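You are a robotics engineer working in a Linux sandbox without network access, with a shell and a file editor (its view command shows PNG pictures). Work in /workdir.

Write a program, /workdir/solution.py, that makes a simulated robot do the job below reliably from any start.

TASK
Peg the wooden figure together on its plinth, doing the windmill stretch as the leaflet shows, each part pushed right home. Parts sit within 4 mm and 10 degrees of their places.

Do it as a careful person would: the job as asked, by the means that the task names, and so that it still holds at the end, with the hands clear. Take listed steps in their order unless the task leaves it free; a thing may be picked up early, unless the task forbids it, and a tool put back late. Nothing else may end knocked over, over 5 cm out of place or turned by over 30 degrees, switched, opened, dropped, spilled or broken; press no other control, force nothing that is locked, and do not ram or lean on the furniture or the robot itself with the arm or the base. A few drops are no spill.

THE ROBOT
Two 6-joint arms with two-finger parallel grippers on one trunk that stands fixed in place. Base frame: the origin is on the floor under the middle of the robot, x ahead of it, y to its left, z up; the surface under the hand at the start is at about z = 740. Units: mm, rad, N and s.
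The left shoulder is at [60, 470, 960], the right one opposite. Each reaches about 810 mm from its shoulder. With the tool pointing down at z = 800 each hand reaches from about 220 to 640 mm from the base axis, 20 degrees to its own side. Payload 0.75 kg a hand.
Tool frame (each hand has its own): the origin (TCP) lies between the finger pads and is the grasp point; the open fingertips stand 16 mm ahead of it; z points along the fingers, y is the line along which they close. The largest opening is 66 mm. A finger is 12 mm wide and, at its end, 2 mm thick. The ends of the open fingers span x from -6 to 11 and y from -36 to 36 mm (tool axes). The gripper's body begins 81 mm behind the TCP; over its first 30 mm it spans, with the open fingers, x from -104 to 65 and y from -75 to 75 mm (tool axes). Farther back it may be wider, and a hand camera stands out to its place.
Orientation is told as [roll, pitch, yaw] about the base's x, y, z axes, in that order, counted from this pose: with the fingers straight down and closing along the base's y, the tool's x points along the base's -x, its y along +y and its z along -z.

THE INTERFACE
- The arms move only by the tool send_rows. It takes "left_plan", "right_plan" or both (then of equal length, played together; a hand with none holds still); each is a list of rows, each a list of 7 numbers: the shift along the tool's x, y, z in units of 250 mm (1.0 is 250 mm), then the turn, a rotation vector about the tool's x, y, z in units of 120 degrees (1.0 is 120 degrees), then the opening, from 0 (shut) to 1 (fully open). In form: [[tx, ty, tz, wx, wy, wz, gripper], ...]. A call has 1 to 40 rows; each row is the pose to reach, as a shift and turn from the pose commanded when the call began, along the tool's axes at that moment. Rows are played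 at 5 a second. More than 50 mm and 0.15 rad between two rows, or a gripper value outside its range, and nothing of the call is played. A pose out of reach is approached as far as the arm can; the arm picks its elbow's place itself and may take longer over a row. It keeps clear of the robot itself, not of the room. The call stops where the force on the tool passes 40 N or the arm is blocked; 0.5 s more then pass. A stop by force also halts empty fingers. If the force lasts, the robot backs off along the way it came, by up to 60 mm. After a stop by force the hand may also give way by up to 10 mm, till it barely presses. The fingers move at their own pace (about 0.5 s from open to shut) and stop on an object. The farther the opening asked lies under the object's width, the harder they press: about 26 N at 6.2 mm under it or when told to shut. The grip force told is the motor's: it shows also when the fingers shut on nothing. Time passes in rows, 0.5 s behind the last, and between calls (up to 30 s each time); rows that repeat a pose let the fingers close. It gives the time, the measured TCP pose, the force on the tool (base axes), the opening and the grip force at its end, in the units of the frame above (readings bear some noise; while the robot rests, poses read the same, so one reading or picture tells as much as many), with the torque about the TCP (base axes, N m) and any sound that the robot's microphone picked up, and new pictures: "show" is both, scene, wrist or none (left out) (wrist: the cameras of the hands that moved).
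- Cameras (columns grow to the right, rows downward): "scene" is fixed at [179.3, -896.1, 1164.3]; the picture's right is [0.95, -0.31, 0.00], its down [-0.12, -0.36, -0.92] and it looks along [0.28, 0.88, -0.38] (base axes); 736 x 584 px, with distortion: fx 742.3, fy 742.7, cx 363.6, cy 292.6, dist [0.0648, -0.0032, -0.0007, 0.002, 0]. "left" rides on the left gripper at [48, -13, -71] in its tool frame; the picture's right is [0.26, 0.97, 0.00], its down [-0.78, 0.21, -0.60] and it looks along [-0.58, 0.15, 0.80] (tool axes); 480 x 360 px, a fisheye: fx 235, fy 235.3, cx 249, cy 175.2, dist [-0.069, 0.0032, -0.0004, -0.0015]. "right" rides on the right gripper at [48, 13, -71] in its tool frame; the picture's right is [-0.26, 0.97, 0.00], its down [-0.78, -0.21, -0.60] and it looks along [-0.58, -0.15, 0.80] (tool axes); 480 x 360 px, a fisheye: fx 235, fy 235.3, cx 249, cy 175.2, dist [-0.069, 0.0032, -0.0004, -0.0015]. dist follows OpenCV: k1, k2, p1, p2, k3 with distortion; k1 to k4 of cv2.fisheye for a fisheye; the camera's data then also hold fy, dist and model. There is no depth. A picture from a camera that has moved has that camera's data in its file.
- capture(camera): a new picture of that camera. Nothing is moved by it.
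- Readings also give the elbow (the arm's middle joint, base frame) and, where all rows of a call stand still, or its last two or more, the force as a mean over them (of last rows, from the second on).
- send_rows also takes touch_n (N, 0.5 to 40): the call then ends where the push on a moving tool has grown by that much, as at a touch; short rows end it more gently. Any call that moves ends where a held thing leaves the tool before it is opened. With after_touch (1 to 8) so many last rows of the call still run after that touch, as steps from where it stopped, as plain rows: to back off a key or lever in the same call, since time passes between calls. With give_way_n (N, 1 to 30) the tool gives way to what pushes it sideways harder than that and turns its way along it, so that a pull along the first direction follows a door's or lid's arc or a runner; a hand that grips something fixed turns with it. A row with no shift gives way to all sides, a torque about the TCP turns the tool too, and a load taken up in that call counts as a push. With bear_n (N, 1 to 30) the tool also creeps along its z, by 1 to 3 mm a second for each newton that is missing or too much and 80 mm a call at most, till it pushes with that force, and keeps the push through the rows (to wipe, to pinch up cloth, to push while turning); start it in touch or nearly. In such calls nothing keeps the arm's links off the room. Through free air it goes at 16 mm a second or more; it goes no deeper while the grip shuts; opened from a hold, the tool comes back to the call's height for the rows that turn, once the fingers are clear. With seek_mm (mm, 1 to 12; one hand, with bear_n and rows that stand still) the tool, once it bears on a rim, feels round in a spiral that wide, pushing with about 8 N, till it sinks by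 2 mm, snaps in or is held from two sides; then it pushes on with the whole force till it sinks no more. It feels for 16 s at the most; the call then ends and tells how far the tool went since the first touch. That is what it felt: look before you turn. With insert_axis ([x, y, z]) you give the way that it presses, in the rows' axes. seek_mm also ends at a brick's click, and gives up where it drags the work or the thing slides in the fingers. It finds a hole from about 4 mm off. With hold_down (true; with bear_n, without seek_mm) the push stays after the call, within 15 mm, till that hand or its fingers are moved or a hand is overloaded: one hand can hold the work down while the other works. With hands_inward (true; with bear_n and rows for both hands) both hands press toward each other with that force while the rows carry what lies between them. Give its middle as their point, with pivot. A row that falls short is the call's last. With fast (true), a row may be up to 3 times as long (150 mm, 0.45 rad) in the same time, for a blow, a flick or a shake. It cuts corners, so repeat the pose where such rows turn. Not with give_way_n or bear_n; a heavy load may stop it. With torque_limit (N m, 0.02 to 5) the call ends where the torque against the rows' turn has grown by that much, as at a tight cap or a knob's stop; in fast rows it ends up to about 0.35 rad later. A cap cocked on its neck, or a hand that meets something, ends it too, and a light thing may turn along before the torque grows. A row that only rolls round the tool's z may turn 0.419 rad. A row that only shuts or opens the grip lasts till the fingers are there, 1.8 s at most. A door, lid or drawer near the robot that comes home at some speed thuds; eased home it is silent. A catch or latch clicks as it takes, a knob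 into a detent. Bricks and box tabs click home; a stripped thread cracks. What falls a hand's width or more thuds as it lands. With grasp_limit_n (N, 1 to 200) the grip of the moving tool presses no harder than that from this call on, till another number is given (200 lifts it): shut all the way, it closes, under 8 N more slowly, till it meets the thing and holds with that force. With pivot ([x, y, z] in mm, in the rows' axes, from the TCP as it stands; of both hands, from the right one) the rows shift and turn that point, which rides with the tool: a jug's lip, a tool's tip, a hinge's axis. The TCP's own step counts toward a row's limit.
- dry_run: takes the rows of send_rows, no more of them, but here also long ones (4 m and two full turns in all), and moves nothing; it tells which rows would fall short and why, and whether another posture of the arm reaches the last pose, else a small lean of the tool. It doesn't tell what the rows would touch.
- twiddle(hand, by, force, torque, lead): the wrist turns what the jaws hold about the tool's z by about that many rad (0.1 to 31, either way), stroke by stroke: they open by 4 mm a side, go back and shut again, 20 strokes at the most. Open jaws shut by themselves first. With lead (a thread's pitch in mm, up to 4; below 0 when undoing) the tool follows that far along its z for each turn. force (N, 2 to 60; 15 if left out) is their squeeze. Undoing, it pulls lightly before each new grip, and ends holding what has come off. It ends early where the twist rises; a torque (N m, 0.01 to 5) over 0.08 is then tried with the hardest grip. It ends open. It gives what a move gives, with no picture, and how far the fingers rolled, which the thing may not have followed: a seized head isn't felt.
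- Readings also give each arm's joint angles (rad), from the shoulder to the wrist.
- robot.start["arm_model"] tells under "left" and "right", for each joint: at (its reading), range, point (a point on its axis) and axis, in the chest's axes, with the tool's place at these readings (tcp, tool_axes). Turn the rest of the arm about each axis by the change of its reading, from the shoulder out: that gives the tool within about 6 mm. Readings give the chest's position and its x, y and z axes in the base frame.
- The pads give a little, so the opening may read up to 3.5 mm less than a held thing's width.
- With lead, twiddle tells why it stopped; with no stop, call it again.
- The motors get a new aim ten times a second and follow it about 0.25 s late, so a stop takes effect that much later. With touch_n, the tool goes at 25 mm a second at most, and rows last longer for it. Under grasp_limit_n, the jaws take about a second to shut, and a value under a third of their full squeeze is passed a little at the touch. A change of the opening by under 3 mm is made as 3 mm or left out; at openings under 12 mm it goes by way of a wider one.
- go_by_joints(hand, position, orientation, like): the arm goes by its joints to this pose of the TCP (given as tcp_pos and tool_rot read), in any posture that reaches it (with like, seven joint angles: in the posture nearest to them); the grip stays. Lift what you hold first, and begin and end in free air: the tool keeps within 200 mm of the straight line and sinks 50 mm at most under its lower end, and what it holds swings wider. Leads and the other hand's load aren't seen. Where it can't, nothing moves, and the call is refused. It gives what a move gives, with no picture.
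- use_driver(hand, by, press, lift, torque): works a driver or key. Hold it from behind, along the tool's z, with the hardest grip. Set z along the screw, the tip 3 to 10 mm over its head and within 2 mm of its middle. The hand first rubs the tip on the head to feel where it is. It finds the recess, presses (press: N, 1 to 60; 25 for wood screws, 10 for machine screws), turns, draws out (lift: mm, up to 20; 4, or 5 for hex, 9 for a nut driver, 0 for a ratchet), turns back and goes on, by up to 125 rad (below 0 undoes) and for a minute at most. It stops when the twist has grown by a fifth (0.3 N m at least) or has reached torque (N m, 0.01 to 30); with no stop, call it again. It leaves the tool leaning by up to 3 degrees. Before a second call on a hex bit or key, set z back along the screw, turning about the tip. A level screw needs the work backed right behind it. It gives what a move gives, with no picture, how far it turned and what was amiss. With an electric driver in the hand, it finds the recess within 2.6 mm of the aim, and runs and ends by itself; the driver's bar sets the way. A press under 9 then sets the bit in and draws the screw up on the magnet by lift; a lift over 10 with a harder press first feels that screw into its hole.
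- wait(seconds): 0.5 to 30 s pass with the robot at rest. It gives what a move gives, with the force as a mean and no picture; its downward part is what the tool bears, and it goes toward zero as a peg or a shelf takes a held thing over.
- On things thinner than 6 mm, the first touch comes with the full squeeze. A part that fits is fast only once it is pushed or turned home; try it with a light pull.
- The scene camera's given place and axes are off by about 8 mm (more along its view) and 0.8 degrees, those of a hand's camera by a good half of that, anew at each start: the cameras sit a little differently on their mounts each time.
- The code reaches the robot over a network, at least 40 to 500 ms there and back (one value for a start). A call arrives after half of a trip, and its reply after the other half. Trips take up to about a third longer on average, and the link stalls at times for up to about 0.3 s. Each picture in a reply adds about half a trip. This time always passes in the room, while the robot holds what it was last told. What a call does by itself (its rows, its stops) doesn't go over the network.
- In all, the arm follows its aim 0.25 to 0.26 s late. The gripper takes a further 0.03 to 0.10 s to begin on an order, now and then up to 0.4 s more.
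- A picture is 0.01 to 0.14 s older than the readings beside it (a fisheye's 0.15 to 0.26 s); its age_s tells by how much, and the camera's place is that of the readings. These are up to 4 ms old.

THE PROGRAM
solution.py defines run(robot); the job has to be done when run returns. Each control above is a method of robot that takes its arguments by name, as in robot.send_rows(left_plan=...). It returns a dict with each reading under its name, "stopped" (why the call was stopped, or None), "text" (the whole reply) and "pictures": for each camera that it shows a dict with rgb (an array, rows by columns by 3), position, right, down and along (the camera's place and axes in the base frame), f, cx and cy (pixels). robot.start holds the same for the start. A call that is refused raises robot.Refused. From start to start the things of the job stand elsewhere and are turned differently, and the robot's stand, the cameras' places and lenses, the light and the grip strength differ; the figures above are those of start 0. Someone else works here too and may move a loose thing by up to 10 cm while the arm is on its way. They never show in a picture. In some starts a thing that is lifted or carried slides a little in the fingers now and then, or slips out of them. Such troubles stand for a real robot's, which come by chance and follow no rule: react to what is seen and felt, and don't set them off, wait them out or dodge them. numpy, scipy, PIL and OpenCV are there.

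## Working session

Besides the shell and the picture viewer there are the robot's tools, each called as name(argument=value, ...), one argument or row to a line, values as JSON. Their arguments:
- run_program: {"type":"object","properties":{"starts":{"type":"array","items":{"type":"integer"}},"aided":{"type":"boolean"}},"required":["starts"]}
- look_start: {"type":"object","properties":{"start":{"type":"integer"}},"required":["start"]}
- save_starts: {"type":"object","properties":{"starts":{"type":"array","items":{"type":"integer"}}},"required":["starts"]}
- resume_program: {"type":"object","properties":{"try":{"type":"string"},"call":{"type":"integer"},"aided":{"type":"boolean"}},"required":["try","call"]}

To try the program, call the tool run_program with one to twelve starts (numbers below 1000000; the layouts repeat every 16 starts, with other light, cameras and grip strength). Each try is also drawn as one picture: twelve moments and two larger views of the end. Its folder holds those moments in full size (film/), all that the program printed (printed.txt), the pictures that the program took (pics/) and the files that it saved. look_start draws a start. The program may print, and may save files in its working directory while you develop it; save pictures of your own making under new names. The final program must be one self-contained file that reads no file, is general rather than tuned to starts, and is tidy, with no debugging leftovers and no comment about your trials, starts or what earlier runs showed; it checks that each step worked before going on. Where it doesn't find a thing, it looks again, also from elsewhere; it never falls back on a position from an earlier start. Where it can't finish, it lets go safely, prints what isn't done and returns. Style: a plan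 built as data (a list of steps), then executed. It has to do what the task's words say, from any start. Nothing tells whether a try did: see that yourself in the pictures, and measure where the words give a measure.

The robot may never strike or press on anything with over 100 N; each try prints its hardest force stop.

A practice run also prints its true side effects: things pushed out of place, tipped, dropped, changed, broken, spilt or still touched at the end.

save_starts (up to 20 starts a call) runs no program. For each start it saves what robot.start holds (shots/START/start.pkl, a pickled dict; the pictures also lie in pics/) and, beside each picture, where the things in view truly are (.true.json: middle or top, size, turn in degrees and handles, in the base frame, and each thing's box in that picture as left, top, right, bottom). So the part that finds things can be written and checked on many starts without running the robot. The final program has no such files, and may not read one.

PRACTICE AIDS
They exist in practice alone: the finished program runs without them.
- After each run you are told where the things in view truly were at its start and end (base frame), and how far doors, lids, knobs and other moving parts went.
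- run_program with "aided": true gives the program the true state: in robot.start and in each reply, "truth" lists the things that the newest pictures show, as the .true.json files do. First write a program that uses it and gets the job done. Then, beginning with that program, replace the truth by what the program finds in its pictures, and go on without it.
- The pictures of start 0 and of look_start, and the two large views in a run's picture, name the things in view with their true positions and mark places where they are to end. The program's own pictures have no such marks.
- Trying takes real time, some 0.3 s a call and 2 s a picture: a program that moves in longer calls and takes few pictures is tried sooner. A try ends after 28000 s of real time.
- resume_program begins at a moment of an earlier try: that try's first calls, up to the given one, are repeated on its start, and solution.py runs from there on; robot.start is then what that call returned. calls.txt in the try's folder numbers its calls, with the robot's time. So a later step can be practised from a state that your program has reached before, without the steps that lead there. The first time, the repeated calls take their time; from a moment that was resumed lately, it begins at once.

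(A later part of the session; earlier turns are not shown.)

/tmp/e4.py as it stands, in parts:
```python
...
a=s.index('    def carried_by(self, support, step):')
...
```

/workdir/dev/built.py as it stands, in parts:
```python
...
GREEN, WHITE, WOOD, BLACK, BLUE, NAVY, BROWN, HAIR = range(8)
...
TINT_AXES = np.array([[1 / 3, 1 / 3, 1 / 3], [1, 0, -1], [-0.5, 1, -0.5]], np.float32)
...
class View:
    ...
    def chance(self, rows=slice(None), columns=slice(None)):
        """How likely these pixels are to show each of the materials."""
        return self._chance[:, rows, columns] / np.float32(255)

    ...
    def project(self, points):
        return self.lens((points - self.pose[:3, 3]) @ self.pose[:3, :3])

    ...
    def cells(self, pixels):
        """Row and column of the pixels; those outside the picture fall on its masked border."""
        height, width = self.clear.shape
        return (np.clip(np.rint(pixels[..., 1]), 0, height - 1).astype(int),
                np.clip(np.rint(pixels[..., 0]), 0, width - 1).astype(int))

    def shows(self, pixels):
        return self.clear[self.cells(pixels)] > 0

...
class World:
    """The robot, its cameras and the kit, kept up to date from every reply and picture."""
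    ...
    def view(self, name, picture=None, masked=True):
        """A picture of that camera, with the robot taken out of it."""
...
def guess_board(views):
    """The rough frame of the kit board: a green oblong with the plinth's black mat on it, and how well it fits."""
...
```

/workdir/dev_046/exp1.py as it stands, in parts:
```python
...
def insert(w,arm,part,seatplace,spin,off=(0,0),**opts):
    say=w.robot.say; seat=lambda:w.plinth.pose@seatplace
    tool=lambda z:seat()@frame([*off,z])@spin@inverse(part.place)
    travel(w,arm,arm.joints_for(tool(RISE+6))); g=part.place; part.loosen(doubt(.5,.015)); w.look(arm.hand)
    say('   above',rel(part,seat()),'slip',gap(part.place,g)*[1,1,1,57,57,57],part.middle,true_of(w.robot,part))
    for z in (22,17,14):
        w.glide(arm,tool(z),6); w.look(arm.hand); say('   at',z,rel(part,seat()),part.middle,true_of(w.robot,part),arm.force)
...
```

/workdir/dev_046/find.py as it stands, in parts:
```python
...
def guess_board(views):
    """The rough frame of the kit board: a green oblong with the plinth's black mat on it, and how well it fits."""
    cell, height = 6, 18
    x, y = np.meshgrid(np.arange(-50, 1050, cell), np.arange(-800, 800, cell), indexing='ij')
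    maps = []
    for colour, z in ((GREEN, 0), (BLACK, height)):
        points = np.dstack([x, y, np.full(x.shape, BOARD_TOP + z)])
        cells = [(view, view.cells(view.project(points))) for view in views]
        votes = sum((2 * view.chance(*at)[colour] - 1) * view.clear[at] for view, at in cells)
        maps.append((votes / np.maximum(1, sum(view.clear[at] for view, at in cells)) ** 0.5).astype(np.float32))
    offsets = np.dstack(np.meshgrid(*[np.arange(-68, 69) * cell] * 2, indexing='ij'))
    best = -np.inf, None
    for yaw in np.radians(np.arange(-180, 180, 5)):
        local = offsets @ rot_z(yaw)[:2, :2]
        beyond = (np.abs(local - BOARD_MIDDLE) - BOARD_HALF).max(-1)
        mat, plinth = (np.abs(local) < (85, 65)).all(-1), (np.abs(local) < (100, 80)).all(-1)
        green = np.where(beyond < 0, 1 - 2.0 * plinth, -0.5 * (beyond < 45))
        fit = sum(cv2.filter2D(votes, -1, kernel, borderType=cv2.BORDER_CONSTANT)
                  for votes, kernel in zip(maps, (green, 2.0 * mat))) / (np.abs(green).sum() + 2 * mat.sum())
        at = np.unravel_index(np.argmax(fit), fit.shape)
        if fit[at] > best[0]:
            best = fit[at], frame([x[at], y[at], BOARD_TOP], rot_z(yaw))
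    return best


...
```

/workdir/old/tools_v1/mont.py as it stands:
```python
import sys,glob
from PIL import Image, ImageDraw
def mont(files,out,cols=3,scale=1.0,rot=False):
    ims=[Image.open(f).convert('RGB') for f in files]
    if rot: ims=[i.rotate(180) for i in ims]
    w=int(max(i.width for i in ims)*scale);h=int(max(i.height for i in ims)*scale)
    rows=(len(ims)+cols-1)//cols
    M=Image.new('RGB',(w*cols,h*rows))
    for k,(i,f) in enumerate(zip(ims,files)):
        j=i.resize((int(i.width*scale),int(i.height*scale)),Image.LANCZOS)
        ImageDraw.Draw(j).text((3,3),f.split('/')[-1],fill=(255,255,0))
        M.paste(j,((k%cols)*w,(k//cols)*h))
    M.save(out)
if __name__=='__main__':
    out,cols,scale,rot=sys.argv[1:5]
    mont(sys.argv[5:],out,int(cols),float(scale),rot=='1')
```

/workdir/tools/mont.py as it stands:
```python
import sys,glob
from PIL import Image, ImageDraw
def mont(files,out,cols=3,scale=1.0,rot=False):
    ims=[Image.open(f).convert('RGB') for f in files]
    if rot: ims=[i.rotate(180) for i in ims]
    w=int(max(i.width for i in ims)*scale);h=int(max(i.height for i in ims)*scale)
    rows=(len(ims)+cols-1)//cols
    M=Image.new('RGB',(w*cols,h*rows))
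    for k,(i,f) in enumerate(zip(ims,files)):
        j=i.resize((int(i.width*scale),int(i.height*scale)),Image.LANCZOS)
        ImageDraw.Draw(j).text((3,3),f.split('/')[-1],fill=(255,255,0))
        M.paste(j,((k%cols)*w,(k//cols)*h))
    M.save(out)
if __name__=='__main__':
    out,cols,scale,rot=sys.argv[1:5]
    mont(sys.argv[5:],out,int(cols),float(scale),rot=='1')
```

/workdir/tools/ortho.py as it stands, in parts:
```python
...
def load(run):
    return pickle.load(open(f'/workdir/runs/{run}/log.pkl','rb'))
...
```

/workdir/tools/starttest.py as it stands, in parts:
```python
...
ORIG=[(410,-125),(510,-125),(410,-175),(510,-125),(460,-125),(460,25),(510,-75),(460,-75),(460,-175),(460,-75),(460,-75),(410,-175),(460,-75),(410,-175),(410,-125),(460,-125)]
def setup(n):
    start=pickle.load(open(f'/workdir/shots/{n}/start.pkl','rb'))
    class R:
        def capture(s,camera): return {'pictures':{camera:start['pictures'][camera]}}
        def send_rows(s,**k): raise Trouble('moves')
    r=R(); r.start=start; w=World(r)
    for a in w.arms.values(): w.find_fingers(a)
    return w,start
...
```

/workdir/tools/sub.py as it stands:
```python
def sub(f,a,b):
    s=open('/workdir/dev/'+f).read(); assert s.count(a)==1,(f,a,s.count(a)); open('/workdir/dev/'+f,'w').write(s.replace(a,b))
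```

```bash
cd /workdir && df -h . | tail -1; du -sh shots runs; sed -n 697,893p solution.py
```

```text
/dev/vda        252G   20G   62G  24% /
585M	shots
17G	runs
# ---------------------------------------------------------------- the arms

UPPER_ARM, UPPER_ARM_BEND, FOREARM, HAND_LENGTH = 305.85, 0.196, 300.0, 199.74
FULL_OPENING, EMPTY = 66.0, 3.0
JOINT_SIGNS = {'left': np.array([-1, 1, 1, -1, 1, -1]), 'right': np.ones(6)}
# One posture family, kept off the straight elbow and the straight wrist.
JOINT_LOW, JOINT_HIGH = np.array([[-2.9, -1.3, 0.58, -2.85, 0.25, -2.9], [2.9, 1.15, 2.85, 2.85, 2.05, 2.9]])
# How far friction lets each joint trail its aim.
PLAY = np.array([0.002, 0.018, 0.007, 0.0025, 0.003, 0.003])
# How hard each joint pushes, in N mm for each radian that it trails.
STIFFNESS = np.array([130, 250, 300, 38, 85, 10]) * 1000.0
# The weight moment, in N m, above which the shoulder hardly lifts.
LIFT_LIMIT = 11.3


def linkage(q):
    """Tool frame, elbow, wrist and joint axes for joint angles, counted from the shoulder."""
    q = np.moveaxis(np.asarray(q, float), -1, 0)
    waist = rot_z(q[0])
    elbow = (waist @ rot_y(q[1] + UPPER_ARM_BEND))[..., 2] * UPPER_ARM
    forearm = waist @ rot_y(q[1] + q[2]) @ rot_z(q[3])
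    wrist = elbow + forearm[..., 2] * FOREARM
    R = forearm @ rot_y(q[4]) @ rot_z(q[5])
    axes = [waist[..., 2], waist[..., 1], waist[..., 1], forearm[..., 2], forearm[..., 1], R[..., 2]]
    return frame(wrist + R[..., 2] * HAND_LENGTH, R), elbow, wrist, axes


def linkage_angles(tool):
    """The joint angles that give these tool frames, counted from the shoulder; NaN out of reach."""
    x, y, z = np.moveaxis(tool[..., :3, 3] - tool[..., :3, 2] * HAND_LENGTH, -1, 0)
    far = np.sqrt(x * x + y * y + z * z)
    with np.errstate(invalid='ignore'):
        rise = np.arccos((UPPER_ARM ** 2 + far ** 2 - FOREARM ** 2) / (2 * UPPER_ARM * far))
        bend = np.arccos((far ** 2 - UPPER_ARM ** 2 - FOREARM ** 2) / (2 * UPPER_ARM * FOREARM))
    waist, shoulder = np.arctan2(y, x), np.arctan2(np.hypot(x, y), z) - rise - UPPER_ARM_BEND
    elbow = bend + UPPER_ARM_BEND
    M = np.swapaxes(rot_z(waist) @ rot_y(shoulder + elbow), -1, -2) @ tool[..., :3, :3]
    return np.stack([waist, shoulder, elbow, np.arctan2(M[..., 1, 2], M[..., 0, 2]),
                     np.arccos(np.clip(M[..., 2, 2], -1, 1)), np.arctan2(M[..., 2, 1], -M[..., 2, 0])], -1)


def joint_slopes(q):
    """How each joint nudges the tool."""
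    tool, elbow, wrist, axes = linkage(q)
    points = np.array([np.zeros(3), np.zeros(3), elbow, elbow, wrist, wrist])
    return np.c_[np.cross(axes, tool[:3, 3] - points), axes].T


def joint_margin(q):
    """How far the joints stay inside their range; negative outside it or out of reach."""
    return np.nan_to_num(np.minimum(q - JOINT_LOW, JOINT_HIGH - q), nan=-9).min(-1)


def overload(q, kind):
    """By how much the arm's weight, with such a part in the hand, passes what the shoulder lifts."""
    mass, slope = MASSES.get(kind, 0.05), q[..., 1] + q[..., 2]
    hand = np.sin(slope) * np.cos(q[..., 4]) + np.cos(slope) * np.sin(q[..., 4]) * np.cos(q[..., 3])
    moment = ((2.275 + mass) * UPPER_ARM * np.sin(q[..., 1] + UPPER_ARM_BEND) + (1.416 + mass) * FOREARM * np.sin(slope)
              + (0.428 + mass) * HAND_LENGTH * hand)
    return np.maximum(0, 9.81e-3 * moment - LIFT_LIMIT)


def stride(a, b):
    """The way from one frame to another, in millimetres of shift and radians of turn."""
    step = gap(b, a)
    return np.linalg.norm(step[:3]), np.linalg.norm(step[3:])


def subdivided(path, mm, rad):
    """The joint path after its first point, in steps of at most this much shift and turn of the tool."""
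    steps = []
    for a, b in zip(path[:-1], path[1:]):
        tools = linkage(np.linspace(a, b, 7))[0]
        shift, angle = 6 * np.max([stride(*pair) for pair in zip(tools[:-1], tools[1:])], 0)
        count = int(np.ceil(max(shift / mm, angle / rad, np.abs(b - a).max() / (1.5 * rad), 1e-6)))
        steps.extend(np.linspace(a, b, count + 1)[1:])
    return np.array(steps)


def balls_in(x, y, z, radius):
    """Balls that fill a box."""
    spans = [np.linspace(a + radius, b - radius, int(np.ceil((b - a - 2 * radius) / (1.3 * radius))) + 1)
             for a, b in (x, y, z)]
    centres = np.stack(np.meshgrid(*spans), -1).reshape(-1, 3)
    return np.c_[centres, np.full(len(centres), 1.15 * radius)]


def thinned(points, spacing):
    return points[np.unique(np.rint(points / spacing), axis=0, return_index=True)[1]]


PALM = np.concatenate([balls_in((-24, 26), (-76, 76), (-100, -74), 13),
                       balls_in((24, 64), (-24, 24), (-90, -68), 11),
                       balls_in((-104, 20), (-24, 24), (-137, -89), 24),
                       balls_in((-32, 32), (-32, 32), (-225, -120), 32)])
FINGER = thinned(SHAPES['finger +'].points, 7)


def hand_balls(opening):
    finger = np.c_[FINGER + (0, opening / 2, 0), np.zeros(len(FINGER))]
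    return np.concatenate([PALM, finger, finger * (1, -1, 1, 1)])


class Arm:
    """An arm with what is known of its errors: joint zeros, the shoulder's shift and lean, and a local rest."""

    LASTING = np.array([0.02, 0.02, 0.02, 0.045, 0.045, 0.045, 6, 6, 6, 0.008, 0.008])
    LOCAL = doubt(0.8, 0.002)

    def __init__(self, belief, hand, start):
        self.belief, self.hand = belief, hand
        self.side = 1 if hand == 'left' else -1
        self.shoulder = start['chest position'] + np.array(start['arm_model'][hand]['point'][1])
        self.errors, self.slack = np.zeros(17), np.zeros(6)
        self.slots = belief.enrol(self, np.r_[self.LASTING, self.LOCAL])
        self.fingers = [Thing(belief, kind, np.eye(4), carrier=self) for kind in ('finger +', 'finger -')]
        self.q, self.parked, self.opening_asked = None, None, FULL_OPENING
        # The part in the fingers, and what it still stands on.
        self.held = self.taken_from = None
        self.read(start)
        told = shifted(linkage(self.q)[0], self.shoulder)
        self.camera = Thing(belief, 'camera', inverse(told) @ told_pose(start['pictures'][hand]), doubt(3, 0.007), self)

    def read(self, reply):
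        """Takes in the readings; the finer position reading makes up for the rounding of the joint angles."""
        q = np.delete(reply[self.hand + '_joint angles'], 2) * JOINT_SIGNS[self.hand]
        miss = reply[self.hand + '_tcp_pos'] - self.shoulder - linkage(q)[0][:3, 3]
        J = joint_slopes(q)[:3]
        q = q + J.T @ np.linalg.solve(J @ J.T + 150 ** 2 * np.eye(3), miss)
        if self.q is not None:
            shift, angle = stride(linkage(self.q)[0], linkage(q)[0])
            share = np.exp(-(shift + 200 * angle) / 150)
            self.errors[11:] *= share
            self.belief.fade(slice(self.slots.stop - 6, self.slots.stop), share,
                             self.LOCAL * np.sqrt(1.02 - share ** 2))
        self.q, self.opening = q, reply[self.hand + '_gripper_width']
        self.force = np.array(reply.get(self.hand + '_mean force', reply[self.hand + '_wrist_force']))
        for finger, side in zip(self.fingers, (1, -1)):
            finger.place = frame([0, side * self.opening / 2, 0])
        self.correct(0)

    def correct(self, step):
        self.errors += step
        self.base = frame(self.shoulder + self.errors[6:9], turn([*self.errors[9:11], 0]))
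        self.pose = self.pose_at(self.q)

    def jacobian(self):
        J = np.zeros((6, len(self.belief.covariance)))
        whole = lever(self.pose[:3, 3] - self.base[:3, 3])
        J[:, self.slots] = np.c_[joint_slopes(self.q + self.errors[:6]), whole[:, :5], np.eye(6)]
        return J

    def pose_at(self, q):
        return nudged(self.base @ linkage(q + self.errors[:6])[0], self.errors[11:])

    def joints_for(self, tool):
        return linkage_angles(inverse(self.base) @ nudged(tool, -self.errors[11:])) - self.errors[:6]

    def joints_near(self, tool, shoulder, stiffness=15):
        """The posture with this shoulder angle that comes nearest to a tool frame, above all at the load's hole."""
        at = np.zeros(3) if self.held is None else carry(self.held.place, mouth_of(self.held.kind))
        q = np.r_[self.q[0], shoulder, self.q[2:]]
        for _ in range(4):
            pose = self.pose_at(q)
            weights = doubt(1, stiffness)[:, None] * lever(tool[:3, :3] @ at)
            J = weights @ joint_slopes(q + self.errors[:6]) * (1, 0, 1, 1, 1, 1)
            q = q + np.linalg.solve(J.T @ J + 10 ** 2 * np.eye(6), J.T @ weights @ gap(tool, pose))
        return q

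    def balls(self, q, opening):
        """Centres and radii of balls that cover the hand and the links, for each posture."""
        _, elbow, wrist, _ = linkage(q + self.errors[:6])
        t = np.linspace(0, 1, 8)[:, None]
        links = np.concatenate([wrist[:, None] * (1 - t) + elbow[:, None] * t, elbow[:, None] * t], 1)
        hand = hand_balls(opening)
        return (np.concatenate([carry(self.base, links), carry(self.pose_at(q), hand[:, :3])], 1),
                np.r_[np.full(16, 42.0), hand[:, 3]])

    def aims(self, path):
        """The aims that lead the joints along a path in spite of their play, the present aim first."""
        at, aims = self.q, [self.q + self.slack]
        for q in path:
            moves = np.abs(q - at) > 0.0006
            self.slack = np.where(moves, PLAY * np.sign(q - at), self.slack)
            at = np.where(moves, q, at)
            aims.append(at + self.slack)
        return np.array(aims)

    def strain(self, force):
        """How far the joints' aims must lead for the tool to push with this force."""
        return joint_slopes(self.q)[:3].T @ force / STIFFNESS

    def rows(self, start, aims):
        steps = inverse(linkage(start)[0]) @ linkage(aims)[0]
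        return [[*(step[:3, 3] / 250), *(turn_of(step) / np.radians(120)), self.opening_asked / FULL_OPENING]
                for step in steps]
```

```bash
cd /workdir && cat tools/sub.py && python3 - <<'EOF'
import sys; sys.path.insert(0,'tools')
from sub import sub
sub('find.py','''    """The rough frame of the kit board: a green oblong with the plinth's black mat on it, and how well it fits."""''',
'''    """How well the kit board fits, and its rough frame: a green oblong that faces the robot, with a black mat on it."""''')
sub('find.py','np.radians(np.arange(-180, 180, 5))','np.radians(np.arange(-80, 81, 5))')
EOF
python3 tools/build.py; L=$(ls shots | sort -n); A=$(echo "$L" | awk 'NR%2==0'); B=$(echo "$L" | awk 'NR%2==1'); export OMP_NUM_THREADS=1 OPENBLAS_NUM_THREADS=1; (python3 tools/starttest.py $A > /tmp/a.txt 2>&1 &) ; python3 tools/starttest.py $B > /tmp/b.txt 2>&1; sleep 8; cat /tmp/a.txt /tmp/b.txt | sed 's/array//g; s/[()]//g; s/  */ /g' | sort -k5,5n | head -30
```

```text
def sub(f,a,b):
    s=open('/workdir/dev/'+f).read(); assert s.count(a)==1,(f,a,s.count(a)); open('/workdir/dev/'+f,'w').write(s.replace(a,b))
2557 lines
2028 fit 0.63 plinth 0.41 [-8. 10.] yaw 1 [[ 323., 145., 1063.], [27.], [ 334., -119., 1051.], [27.]]
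2057 fit 0.61 plinth 0.43 [4. 3.] yaw -0 [[ 280., 75., 1071.], [27.], [ 320., -153., 1049.], [27.]]
7 fit 0.62 plinth 0.44 [ 1. -1.] yaw 0 [[ 320., 151., 1023.], [27.], [ 326., -718., 1036.], [27.]]
1070 fit 0.63 plinth 0.45 [8. 1.] yaw 1 [[ 317., 156., 1037.], [27.], [ 320., -151., 1034.], [27.]]
1022 fit 0.59 plinth 0.46 [ 1. -4.] yaw 0 [[ 328., 134., 1014.], [27.], [ 360., -214., 1061.], [27.]]
12 fit 0.39 plinth 0.46 [-19. 6.] yaw 1 [[ 332., 121., 1017.], [27.], [ 327., -719., 1071.], [27.]]
1004 fit 0.65 plinth 0.48 [ 3. -3.] yaw -0 [[378., 178., 988.], [27.], [ 266., -116., 1087.], [27.]]
1006 fit 0.60 plinth 0.49 [ -3. -20.] yaw -1 [[ 272., 102., 1077.], [27.], [ 376., -182., 1001.], [27.]]
2076 fit 0.60 plinth 0.50 [ 8. -8.] yaw -0 [[ 331., 127., 1057.], [27.], [ 378., -178., 993.], [27.]]
9 fit 0.56 plinth 0.50 [15. 5.] yaw 1 [[ 280., 74., 1069.], [27.], [ 297., -744., 977.], [27.]]
1063 fit 0.66 plinth 0.51 [6. 0.] yaw 1 [[334., 116., 987.], [27.], [ 263., -121., 1085.], [27.]]
14 fit 0.69 plinth 0.51 [ 7. -11.] yaw 0 [[ 319., 153., 1056.], [27.], [ 331., -125., 994.], [27.]]
1065 fit 0.52 plinth 0.53 [11. 4.] yaw 0 [[ 279., 78., 1089.], [27.], [ 297., -744., 992.], [27.]]
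1073 fit 0.32 plinth 0.53 [34. 23.] yaw -1 [[390., 149., 965.], [27.], [ 287., -747., 1020.], [27.]]
1071 fit 0.60 plinth 0.54 [-13. 26.] yaw 2 [[ 340., 701., 1030.], [27.], [ 312., -166., 1066.], [27.]]
2062 fit 0.56 plinth 0.54 [11. 14.] yaw 0 [[ 280., 74., 1076.], [27.], [ 325., -140., 1001.], [27.]]
2075 fit 0.58 plinth 0.54 [13. 2.] yaw 0 [[383., 632., 953.], [27.], [ 365., -281., 1021.], [27.]]
1007 fit 0.33 plinth 0.56 [-9. -4.] yaw -1 [[335., 115., 986.], [27.], [ 310., -731., 951.], [27.]]
1067 fit 0.68 plinth 0.56 [3. 6.] yaw -0 [[345., 79., 963.], [27.], [ 335., -251., 1019.], [27.]]
1066 fit 0.67 plinth 0.57 [-9. -3.] yaw -0 [[346., 235., 989.], [27.], [ 273., -99., 1059.], [27.]]
1068 fit 0.25 plinth 0.58 [-3. -8.] yaw 1 [[ 325., 716., 1002.], [27.], [ 326., -718., 1045.], [27.]]
2025 fit 0.59 plinth 0.58 [-13. 3.] yaw -0 [[ 277., 85., 1087.], [27.], [ 381., -264., 1065.], [27.]]
2046 fit 0.74 plinth 0.58 [10. 13.] yaw 0 [[ 319., 154., 1043.], [27.], [ 308., -176., 1073.], [27.]]
1051 fit 0.62 plinth 0.60 [-1. 9.] yaw 1 [[352., 33., 993.], [27.], [ 395., -307., 1076.], [27.]]
2009 fit 0.68 plinth 0.60 [-4. 7.] yaw 0 [[344., 81., 995.], [27.], [ 344., -239., 1091.], [27.]]
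2027 fit 0.66 plinth 0.60 [ 6. -1.] yaw 0 [[383., 632., 953.], [27.], [ 345., -296., 1044.], [27.]]
2047 fit 0.64 plinth 0.60 [2. 4.] yaw 0 [[ 322., 147., 1008.], [27.], [ 373., -188., 997.], [27.]]
2049 fit 0.61 plinth 0.60 [ 10. -13.] yaw 0 [[ 333., 120., 1053.], [27.], [ 359., -216., 1033.], [27.]]
2014 fit 0.64 plinth 0.61 [ 1. -8.] yaw 0 [[ 334., 117., 1050.], [27.], [ 315., -729., 1054.], [27.]]
2044 fit 0.61 plinth 0.61 [ 2. -10.] yaw 0 [[ 366., 201., 1007.], [27.], [ 332., -123., 993.], [27.]]
```

```bash
cd /workdir && cat /tmp/a.txt /tmp/b.txt | sed 's/array//g; s/[()]//g; s/  */ /g' > /tmp/c.txt; wc -l /tmp/c.txt; grep -v " fit " /tmp/c.txt; grep "^163 " /tmp/c.txt; python3 - <<'EOF'
import re,numpy as np
rows=[]
for l in open('/tmp/c.txt'):
    if ' fit ' not in l: continue
    v=[float(x) for x in re.findall(r'-?\d+\.?\d*',l)]
    rows.append(v)
r=np.array(rows)
np.set_printoptions(suppress=True,linewidth=150)
print(r[np.argsort(-np.hypot(r[:,3],r[:,4]))[:8]])
print(r[np.argsort(r[:,1])[:8]])
print(r.min(0),r.max(0))
EOF
```

```text
177 /tmp/c.txt
2024 moves 0.3938552578402073 [ 436. -200.]
2041 moves 0.16115125874683148 [ 58. 706.]
163 fit 0.26 plinth 0.74 [-18. -16.] yaw -1 [[ 337., 705., 1044.], [27.], [ 315., -730., 1043.], [27.]]
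[[1073.      0.32    0.53   34.     23.     -1.    390.    149.    965.     27.    287.   -747.   1020.     27.  ]
 [1071.      0.6     0.54  -13.     26.      2.    340.    701.   1030.     27.    312.   -166.   1066.     27.  ]
 [2003.      0.62    0.82   -4.    -25.     -1.    279.     78.   1074.     27.    314.   -730.   1020.     27.  ]
 [1059.      0.63    0.81   22.    -12.      0.    337.    109.   1040.     27.    314.   -729.    989.     27.  ]
 [2079.      0.36    0.67   14.     20.      1.    340.    701.   1017.     27.    311.   -732.    980.     27.  ]
 [ 163.      0.26    0.74  -18.    -16.     -1.    337.    705.   1044.     27.    315.   -730.   1043.     27.  ]
 [2072.      0.74    0.67    6.     22.     -0.    352.     33.    962.     27.    425.   -312.   1034.     27.  ]
 [1039.      0.38    0.72   13.     17.      1.    419.    767.    983.     27.    311.   -732.   1003.     27.  ]]
[[1068.      0.25    0.58   -3.     -8.      1.    325.    716.   1002.     27.    326.   -718.   1045.     27.  ]
 [ 163.      0.26    0.74  -18.    -16.     -1.    337.    705.   1044.     27.    315.   -730.   1043.     27.  ]
 [2073.      0.27    0.76   -1.     15.      1.    352.    687.   1027.     27.    299.   -746.   1083.     27.  ]
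 [1073.      0.32    0.53   34.     23.     -1.    390.    149.    965.     27.    287.   -747.   1020.     27.  ]
 [1007.      0.33    0.56   -9.     -4.     -1.    335.    115.    986.     27.    310.   -731.    951.     27.  ]
 [2079.      0.36    0.67   14.     20.      1.    340.    701.   1017.     27.    311.   -732.    980.     27.  ]
 [1020.      0.36    0.63   11.     -2.      0.    325.    715.    949.     27.    327.   -719.   1070.     27.  ]
 [1039.      0.38    0.72   13.     17.      1.    419.    767.    983.     27.    311.   -732.   1003.     27.  ]]
[   0.      0.25    0.41  -19.    -25.     -2.    261.     22.    949.     27.    251.   -773.    951.     27.  ] [2079.      1.05    0.91   34.     26.      2.    448.    767.   1094.     27.    446.    -41.   1095.     27.  ]
```

```bash
cd /workdir && python3 tools/mont.py view/m.png 3 0.7 0 shots/2024/pics/000_scene.png shots/2024/pics/000_left.png shots/2024/pics/000_right.png shots/2041/pics/000_scene.png shots/2041/pics/000_left.png shots/2041/pics/000_right.png; python3 - <<'EOF'
import sys; sys.path.insert(0,'tools')
from starttest import *
for n in (2024,2041,2025):
    w,start=setup(n)
    views=[w.view(name,start['pictures'].get(name)) for name in w.cameras]
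    print(n,[np.round(v.green,3) for v in views],[np.round(a.pose[:3,3]) for a in w.arms.values()])
    fit,pose=guess_board(views); print(fit,pose[:2,3])
    for v in views: f,p=guess_board([v]); print('  ',f,p[:2,3],np.degrees(np.arctan2(p[1,0],p[0,0])))
EOF
```

```text
2024 [array([4.7, 0. , 0.1]), array([4.6, 0.1, 0.1], dtype=float32), array([4.8, 0.1, 0.1], dtype=float32)] [array([380., 640., 978.]), array([ 475., -352.,  989.])]
0.3938552578402073 [ 436. -200.]
   0.047878814868922336 [544. 214.] -20.0
   0.34218743431461723 [ 436. -200.] 5.0
   0.1719899572488471 [ 34. 148.] -80.0
2041 [array([5. , 0.1, 0.1], dtype=float32), array([5.2, 0. , 0.1], dtype=float32), array([4.8, 0. , 0.1], dtype=float32)] [array([ 344.,   80., 1017.]), array([ 298., -746., 1075.])]
0.16115125874683148 [ 58. 706.]
   0.3979624447873061 [484. -68.] 0.0
   0.09413225633894759 [ 532. -152.] -80.0
   0.23717329884303434 [ 418. -182.] 0.0
2025 [array([4.5, 0.1, 0.1], dtype=float32), array([4.8, 0. , 0.2], dtype=float32), array([4.4, 0.1, 0.1], dtype=float32)] [array([ 277.,   85., 1087.]), array([ 381., -264., 1065.])]
0.5866950513458815 [454. -80.]
   0.3728539251512097 [490. -62.] 0.0
   0.40178455839358873 [448. -80.] 5.0
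   0.43992448293408337 [448. -98.] 0.0
```

View /workdir/view/m.png

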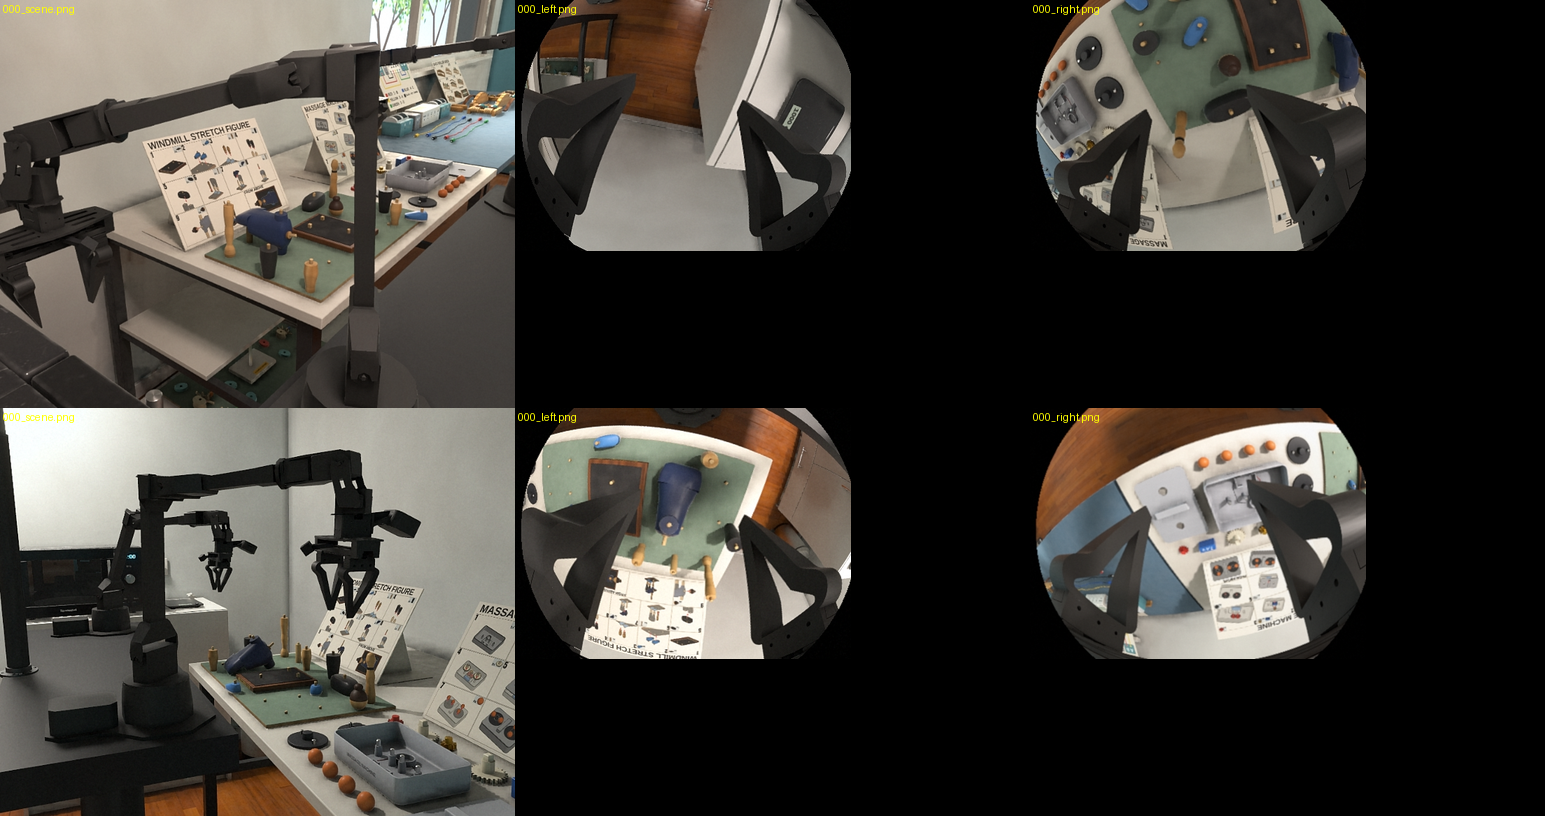

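```bash
cd /workdir && cat > tools/greentest.py <<'EOF'
"""greentest.py STARTS: the scene picture's green reference against the median tint on the true board."""
import sys; sys.path.insert(0,'/workdir/tools')
from starttest import *
np.set_printoptions(precision=3,suppress=True,linewidth=150)
for n in sys.argv[1:] or sorted(os.listdir('/workdir/shots'),key=int):
    start=pickle.load(open(f'/workdir/shots/{n}/start.pkl','rb'))
    class R: pass
    r=R(); r.start=start; w=World(r)
    v=w.view('scene',start['pictures']['scene'])
    o=np.array([*ORIG[int(n)%16],749])
    g=np.array([(x,y,0) for x in np.arange(-110,160,6) for y in np.arange(-260,261,6) if abs(x)>120 or abs(y)>110])+o
    px=v.project(g); ok=v.shows(px)
    t=(np.log(v.smooth+10)@TINT_AXES.T)[v.cells(px[ok])]
    if len(t)<50: print(n,'hidden'); continue
    top=t[t[:,2]>np.percentile(t[:,2],50)]; top=top[np.abs(top[:,1]-np.median(top[:,1]))<0.15]
    m=np.median(top,0)
    print(n,np.array(v.green),m,'diff',*np.round(np.array(v.green)-m,3),'green chance %.2f'%v.chance(*v.cells(px[ok]))[GREEN].mean(),flush=True)
EOF
python3 tools/greentest.py > /tmp/g.txt; grep "^2041 " /tmp/g.txt; echo; awk '{print $NF, $0}' /tmp/g.txt | sort -n | head -14
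```

```text
2041 [4.797 0.037 0.133] [4.499 0.048 0.114] diff 0.298 -0.011 0.019 green chance 0.17

0.17 2041 [4.797 0.037 0.133] [4.499 0.048 0.114] diff 0.298 -0.011 0.019 green chance 0.17
0.35 2019 [4.65  0.07  0.128] [3.375 0.093 0.155] diff 1.275 -0.023 -0.027 green chance 0.35
0.46 2073 [4.397 0.094 0.146] [4.373 0.101 0.147] diff 0.025 -0.006 -0.001 green chance 0.46
0.47 1000 [4.747 0.118 0.11 ] [4.802 0.1   0.106] diff -0.055 0.018 0.004 green chance 0.47
0.47 2024 [4.77  0.114 0.11 ] [4.623 0.115 0.11 ] diff 0.147 -0.001 0.001 green chance 0.47
0.48 1068 [4.501 0.127 0.123] [4.479 0.128 0.123] diff 0.022 -0.001 0.001 green chance 0.48
0.50 1022 [4.423 0.092 0.142] [4.443 0.069 0.142] diff -0.02 0.024 -0.001 green chance 0.50
0.50 1033 [4.591 0.003 0.129] [4.502 0.008 0.129] diff 0.09 -0.005 0.0 green chance 0.50
0.50 12 [4.502 0.166 0.095] [4.476 0.168 0.096] diff 0.027 -0.001 -0.0 green chance 0.50
0.51 1006 [4.458 0.098 0.129] [4.462 0.084 0.131] diff -0.004 0.014 -0.002 green chance 0.51
0.51 1048 [4.689 0.237 0.122] [4.629 0.23  0.12 ] diff 0.06 0.006 0.002 green chance 0.51
0.53 2062 [4.654 0.115 0.115] [4.644 0.108 0.12 ] diff 0.011 0.008 -0.004 green chance 0.53
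0.53 2079 [4.391 0.035 0.107] [4.397 0.03  0.109] diff -0.005 0.005 -0.003 green chance 0.53
0.54 3 [4.374 0.141 0.107] [4.375 0.131 0.107] diff -0.001 0.009 0.0 green chance 0.54
```

```bash
cd /workdir && cat > tools/classview.py <<'EOF'
import sys; sys.path.insert(0,'/workdir/tools')
from starttest import *
COL=np.array([(0,255,0),(255,255,255),(255,180,60),(40,40,40),(0,160,255),(0,0,200),(160,60,0),(120,0,120)])
out=[]
for n in sys.argv[1:]:
    start=pickle.load(open(f'/workdir/shots/{n}/start.pkl','rb'))
    class R: pass
    r=R(); r.start=start; w=World(r)
    v=w.view('scene',start['pictures']['scene'])
    c=v.chance(); im=np.tensordot(c,COL,(0,0))+(1-c.sum(0))[...,None]*128
    a=np.array(start['pictures']['scene']['rgb']).copy()
    o=np.array([*ORIG[int(n)%16],749])
    pts=v.project(np.array([(x,y,0) for x,y in ((-145,-300),(195,-300),(195,300),(-145,300))])+o)
    cv2.polylines(a,[np.rint(pts).astype(np.int32)],True,(255,0,0),1)
    out.append(np.concatenate([a,np.clip(im,0,255).astype(np.uint8)],1))
cv2.imwrite('/workdir/view/m.png',np.concatenate(out)[...,::-1])
EOF
python3 tools/classview.py 2041 2019; grep "^2019 " /tmp/c.txt
```

```text
2019 fit 0.51 plinth 0.63 [ 2. -5.] yaw -0 [[ 336., 110., 1009.], [27.], [ 303., -184., 1083.], [27.]]
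```

View /workdir/view/m.png

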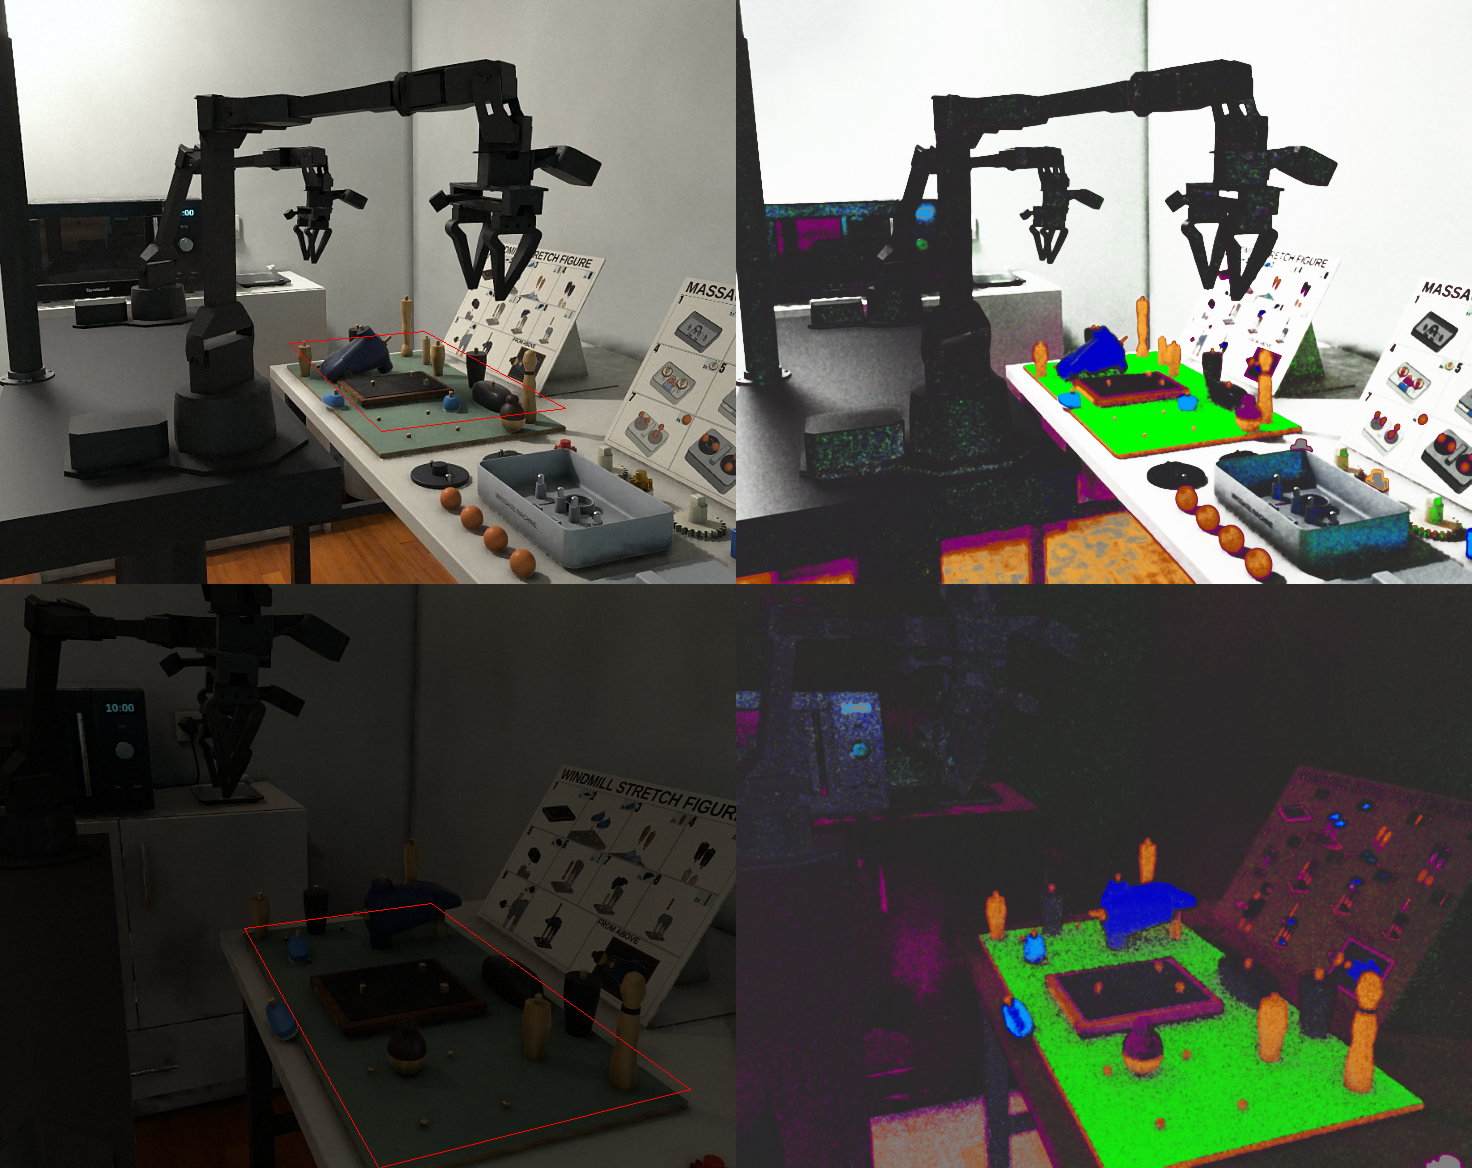

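```bash
cd /workdir && python3 - <<'EOF'
import pickle,os,numpy as np,glob,cv2
rows=[]
for n in sorted(os.listdir('shots'),key=int):
    s=pickle.load(open(f'shots/{n}/start.pkl','rb'))
    for c,p in s['pictures'].items():
        a=np.asarray(p['rgb']).mean(-1)
        rows.append((np.percentile(a,90),np.percentile(a,50),np.percentile(a,99),(a>250).mean(),n,c))
rows.sort()
for r in rows[:10]: print(r)
print('...')
rows.sort(key=lambda r:-r[3])
for r in rows[:8]: print(r)
for d in sorted(glob.glob('runs/047_*'))+sorted(glob.glob('runs/046_*')):
    out=[]
    for c in ('scene','left','right'):
        v=[np.percentile(cv2.imread(f,0)[::4,::4],90) for f in sorted(glob.glob(f'{d}/pics/*_{c}.png'))]
        if v: out.append('%s n%d %d/%d/%d'%(c,len(v),min(v),np.median(v),max(v)))
    print(d,*out)
EOF
```

```text
(np.float64(44.666666666666664), np.float64(25.0), np.float64(52.0), np.float64(0.0), '2019', 'scene')
(np.float64(89.66666666666667), np.float64(33.333333333333336), np.float64(107.66666666666667), np.float64(0.0), '2017', 'left')
(np.float64(115.33333333333333), np.float64(61.333333333333336), np.float64(129.66666666666666), np.float64(0.0), '2032', 'scene')
(np.float64(119.0), np.float64(75.66666666666667), np.float64(140.0), np.float64(0.0), '1014', 'scene')
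(np.float64(119.33333333333333), np.float64(51.666666666666664), np.float64(153.33333333333334), np.float64(0.0), '2059', 'left')
(np.float64(122.33333333333333), np.float64(90.66666666666667), np.float64(138.0), np.float64(0.0), '2073', 'scene')
(np.float64(123.33333333333333), np.float64(58.0), np.float64(154.66666666666666), np.float64(0.0), '1052', 'left')
(np.float64(124.66666666666667), np.float64(77.0), np.float64(147.0), np.float64(0.0), '4', 'scene')
(np.float64(125.0), np.float64(57.666666666666664), np.float64(158.33333333333334), np.float64(0.0), '1031', 'left')
(np.float64(125.0), np.float64(77.0), np.float64(140.33333333333334), np.float64(0.0), '1001', 'scene')
...
(np.float64(254.0), np.float64(127.66666666666667), np.float64(255.0), np.float64(0.14581018518518518), '1056', 'right')
(np.float64(247.66666666666666), np.float64(80.33333333333333), np.float64(255.0), np.float64(0.08213541666666667), '1011', 'right')
(np.float64(244.0), np.float64(94.33333333333333), np.float64(255.0), np.float64(0.05587384259259259), '2066', 'left')
(np.float64(194.0), np.float64(82.33333333333333), np.float64(255.0), np.float64(0.055162112864800474), '1029', 'scene')
(np.float64(221.33333333333334), np.float64(92.66666666666667), np.float64(254.66666666666666), np.float64(0.04797453703703704), '2009', 'left')
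(np.float64(216.0), np.float64(108.66666666666667), np.float64(255.0), np.float64(0.04287103558665872), '1000', 'scene')
(np.float64(224.0), np.float64(88.66666666666667), np.float64(255.0), np.float64(0.04222800925925926), '2065', 'left')
(np.float64(232.0), np.float64(99.0), np.float64(254.33333333333334), np.float64(0.03905671296296296), '1069', 'left')
runs/047_start161 scene n104 165/178/196 left n28 119/188/220 right n159 137/214/250
runs/047_start163 scene n5 158/160/162 left n4 177/193/199 right n4 139/151/162
runs/047_start165 scene n89 160/163/166 left n64 133/193/217 right n100 107/173/211
runs/047_start166 scene n100 126/141/145 left n54 121/170/201 right n144 93/149/177
runs/047_start167 scene n116 143/146/151 left n50 115/161/190 right n171 97/152/199
runs/047_start169 scene n99 143/149/150 left n60 109/193/242 right n133 91/144/188
runs/047_start171 scene n106 199/201/203 left n36 138/190/214 right n155 146/206/252
runs/047_start172 scene n117 129/139/140 left n80 89/162/208 right n148 119/191/230
runs/047_start173 scene n93 137/142/144 left n27 144/167/199 right n155 110/147/217
runs/047_start174 scene n86 160/179/213 left n59 109/201/248 right n109 102/171/215
runs/046_start145 scene n109 152/155/158 left n48 148/215/249 right n152 107/145/176
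runs/046_start146 scene n88 152/154/156 left n34 133/153/183 right n134 109/160/232
runs/046_start147 scene n110 158/160/162 left n48 124/166/196 right n165 93/160/206
runs/046_start148 scene n101 154/158/167 left n38 151/191/233 right n154 105/178/252
runs/046_start150 scene n103 146/158/161 left n61 107/170/206 right n146 117/177/226
runs/046_start151 scene n113 143/146/156 left n72 91/131/162 right n158 93/146/211
runs/046_start152 scene n87 135/136/149 left n20 183/202/219 right n126 90/151/201
runs/046_start154 scene n100 174/185/187 left n77 135/202/242 right n110 118/179/208
runs/046_start157 scene n108 142/143/144 left n34 156/182/215 right n176 62/98/152
runs/046_start159 scene n90 178/183/185 left n38 172/232/254 right n141 118/189/246
```

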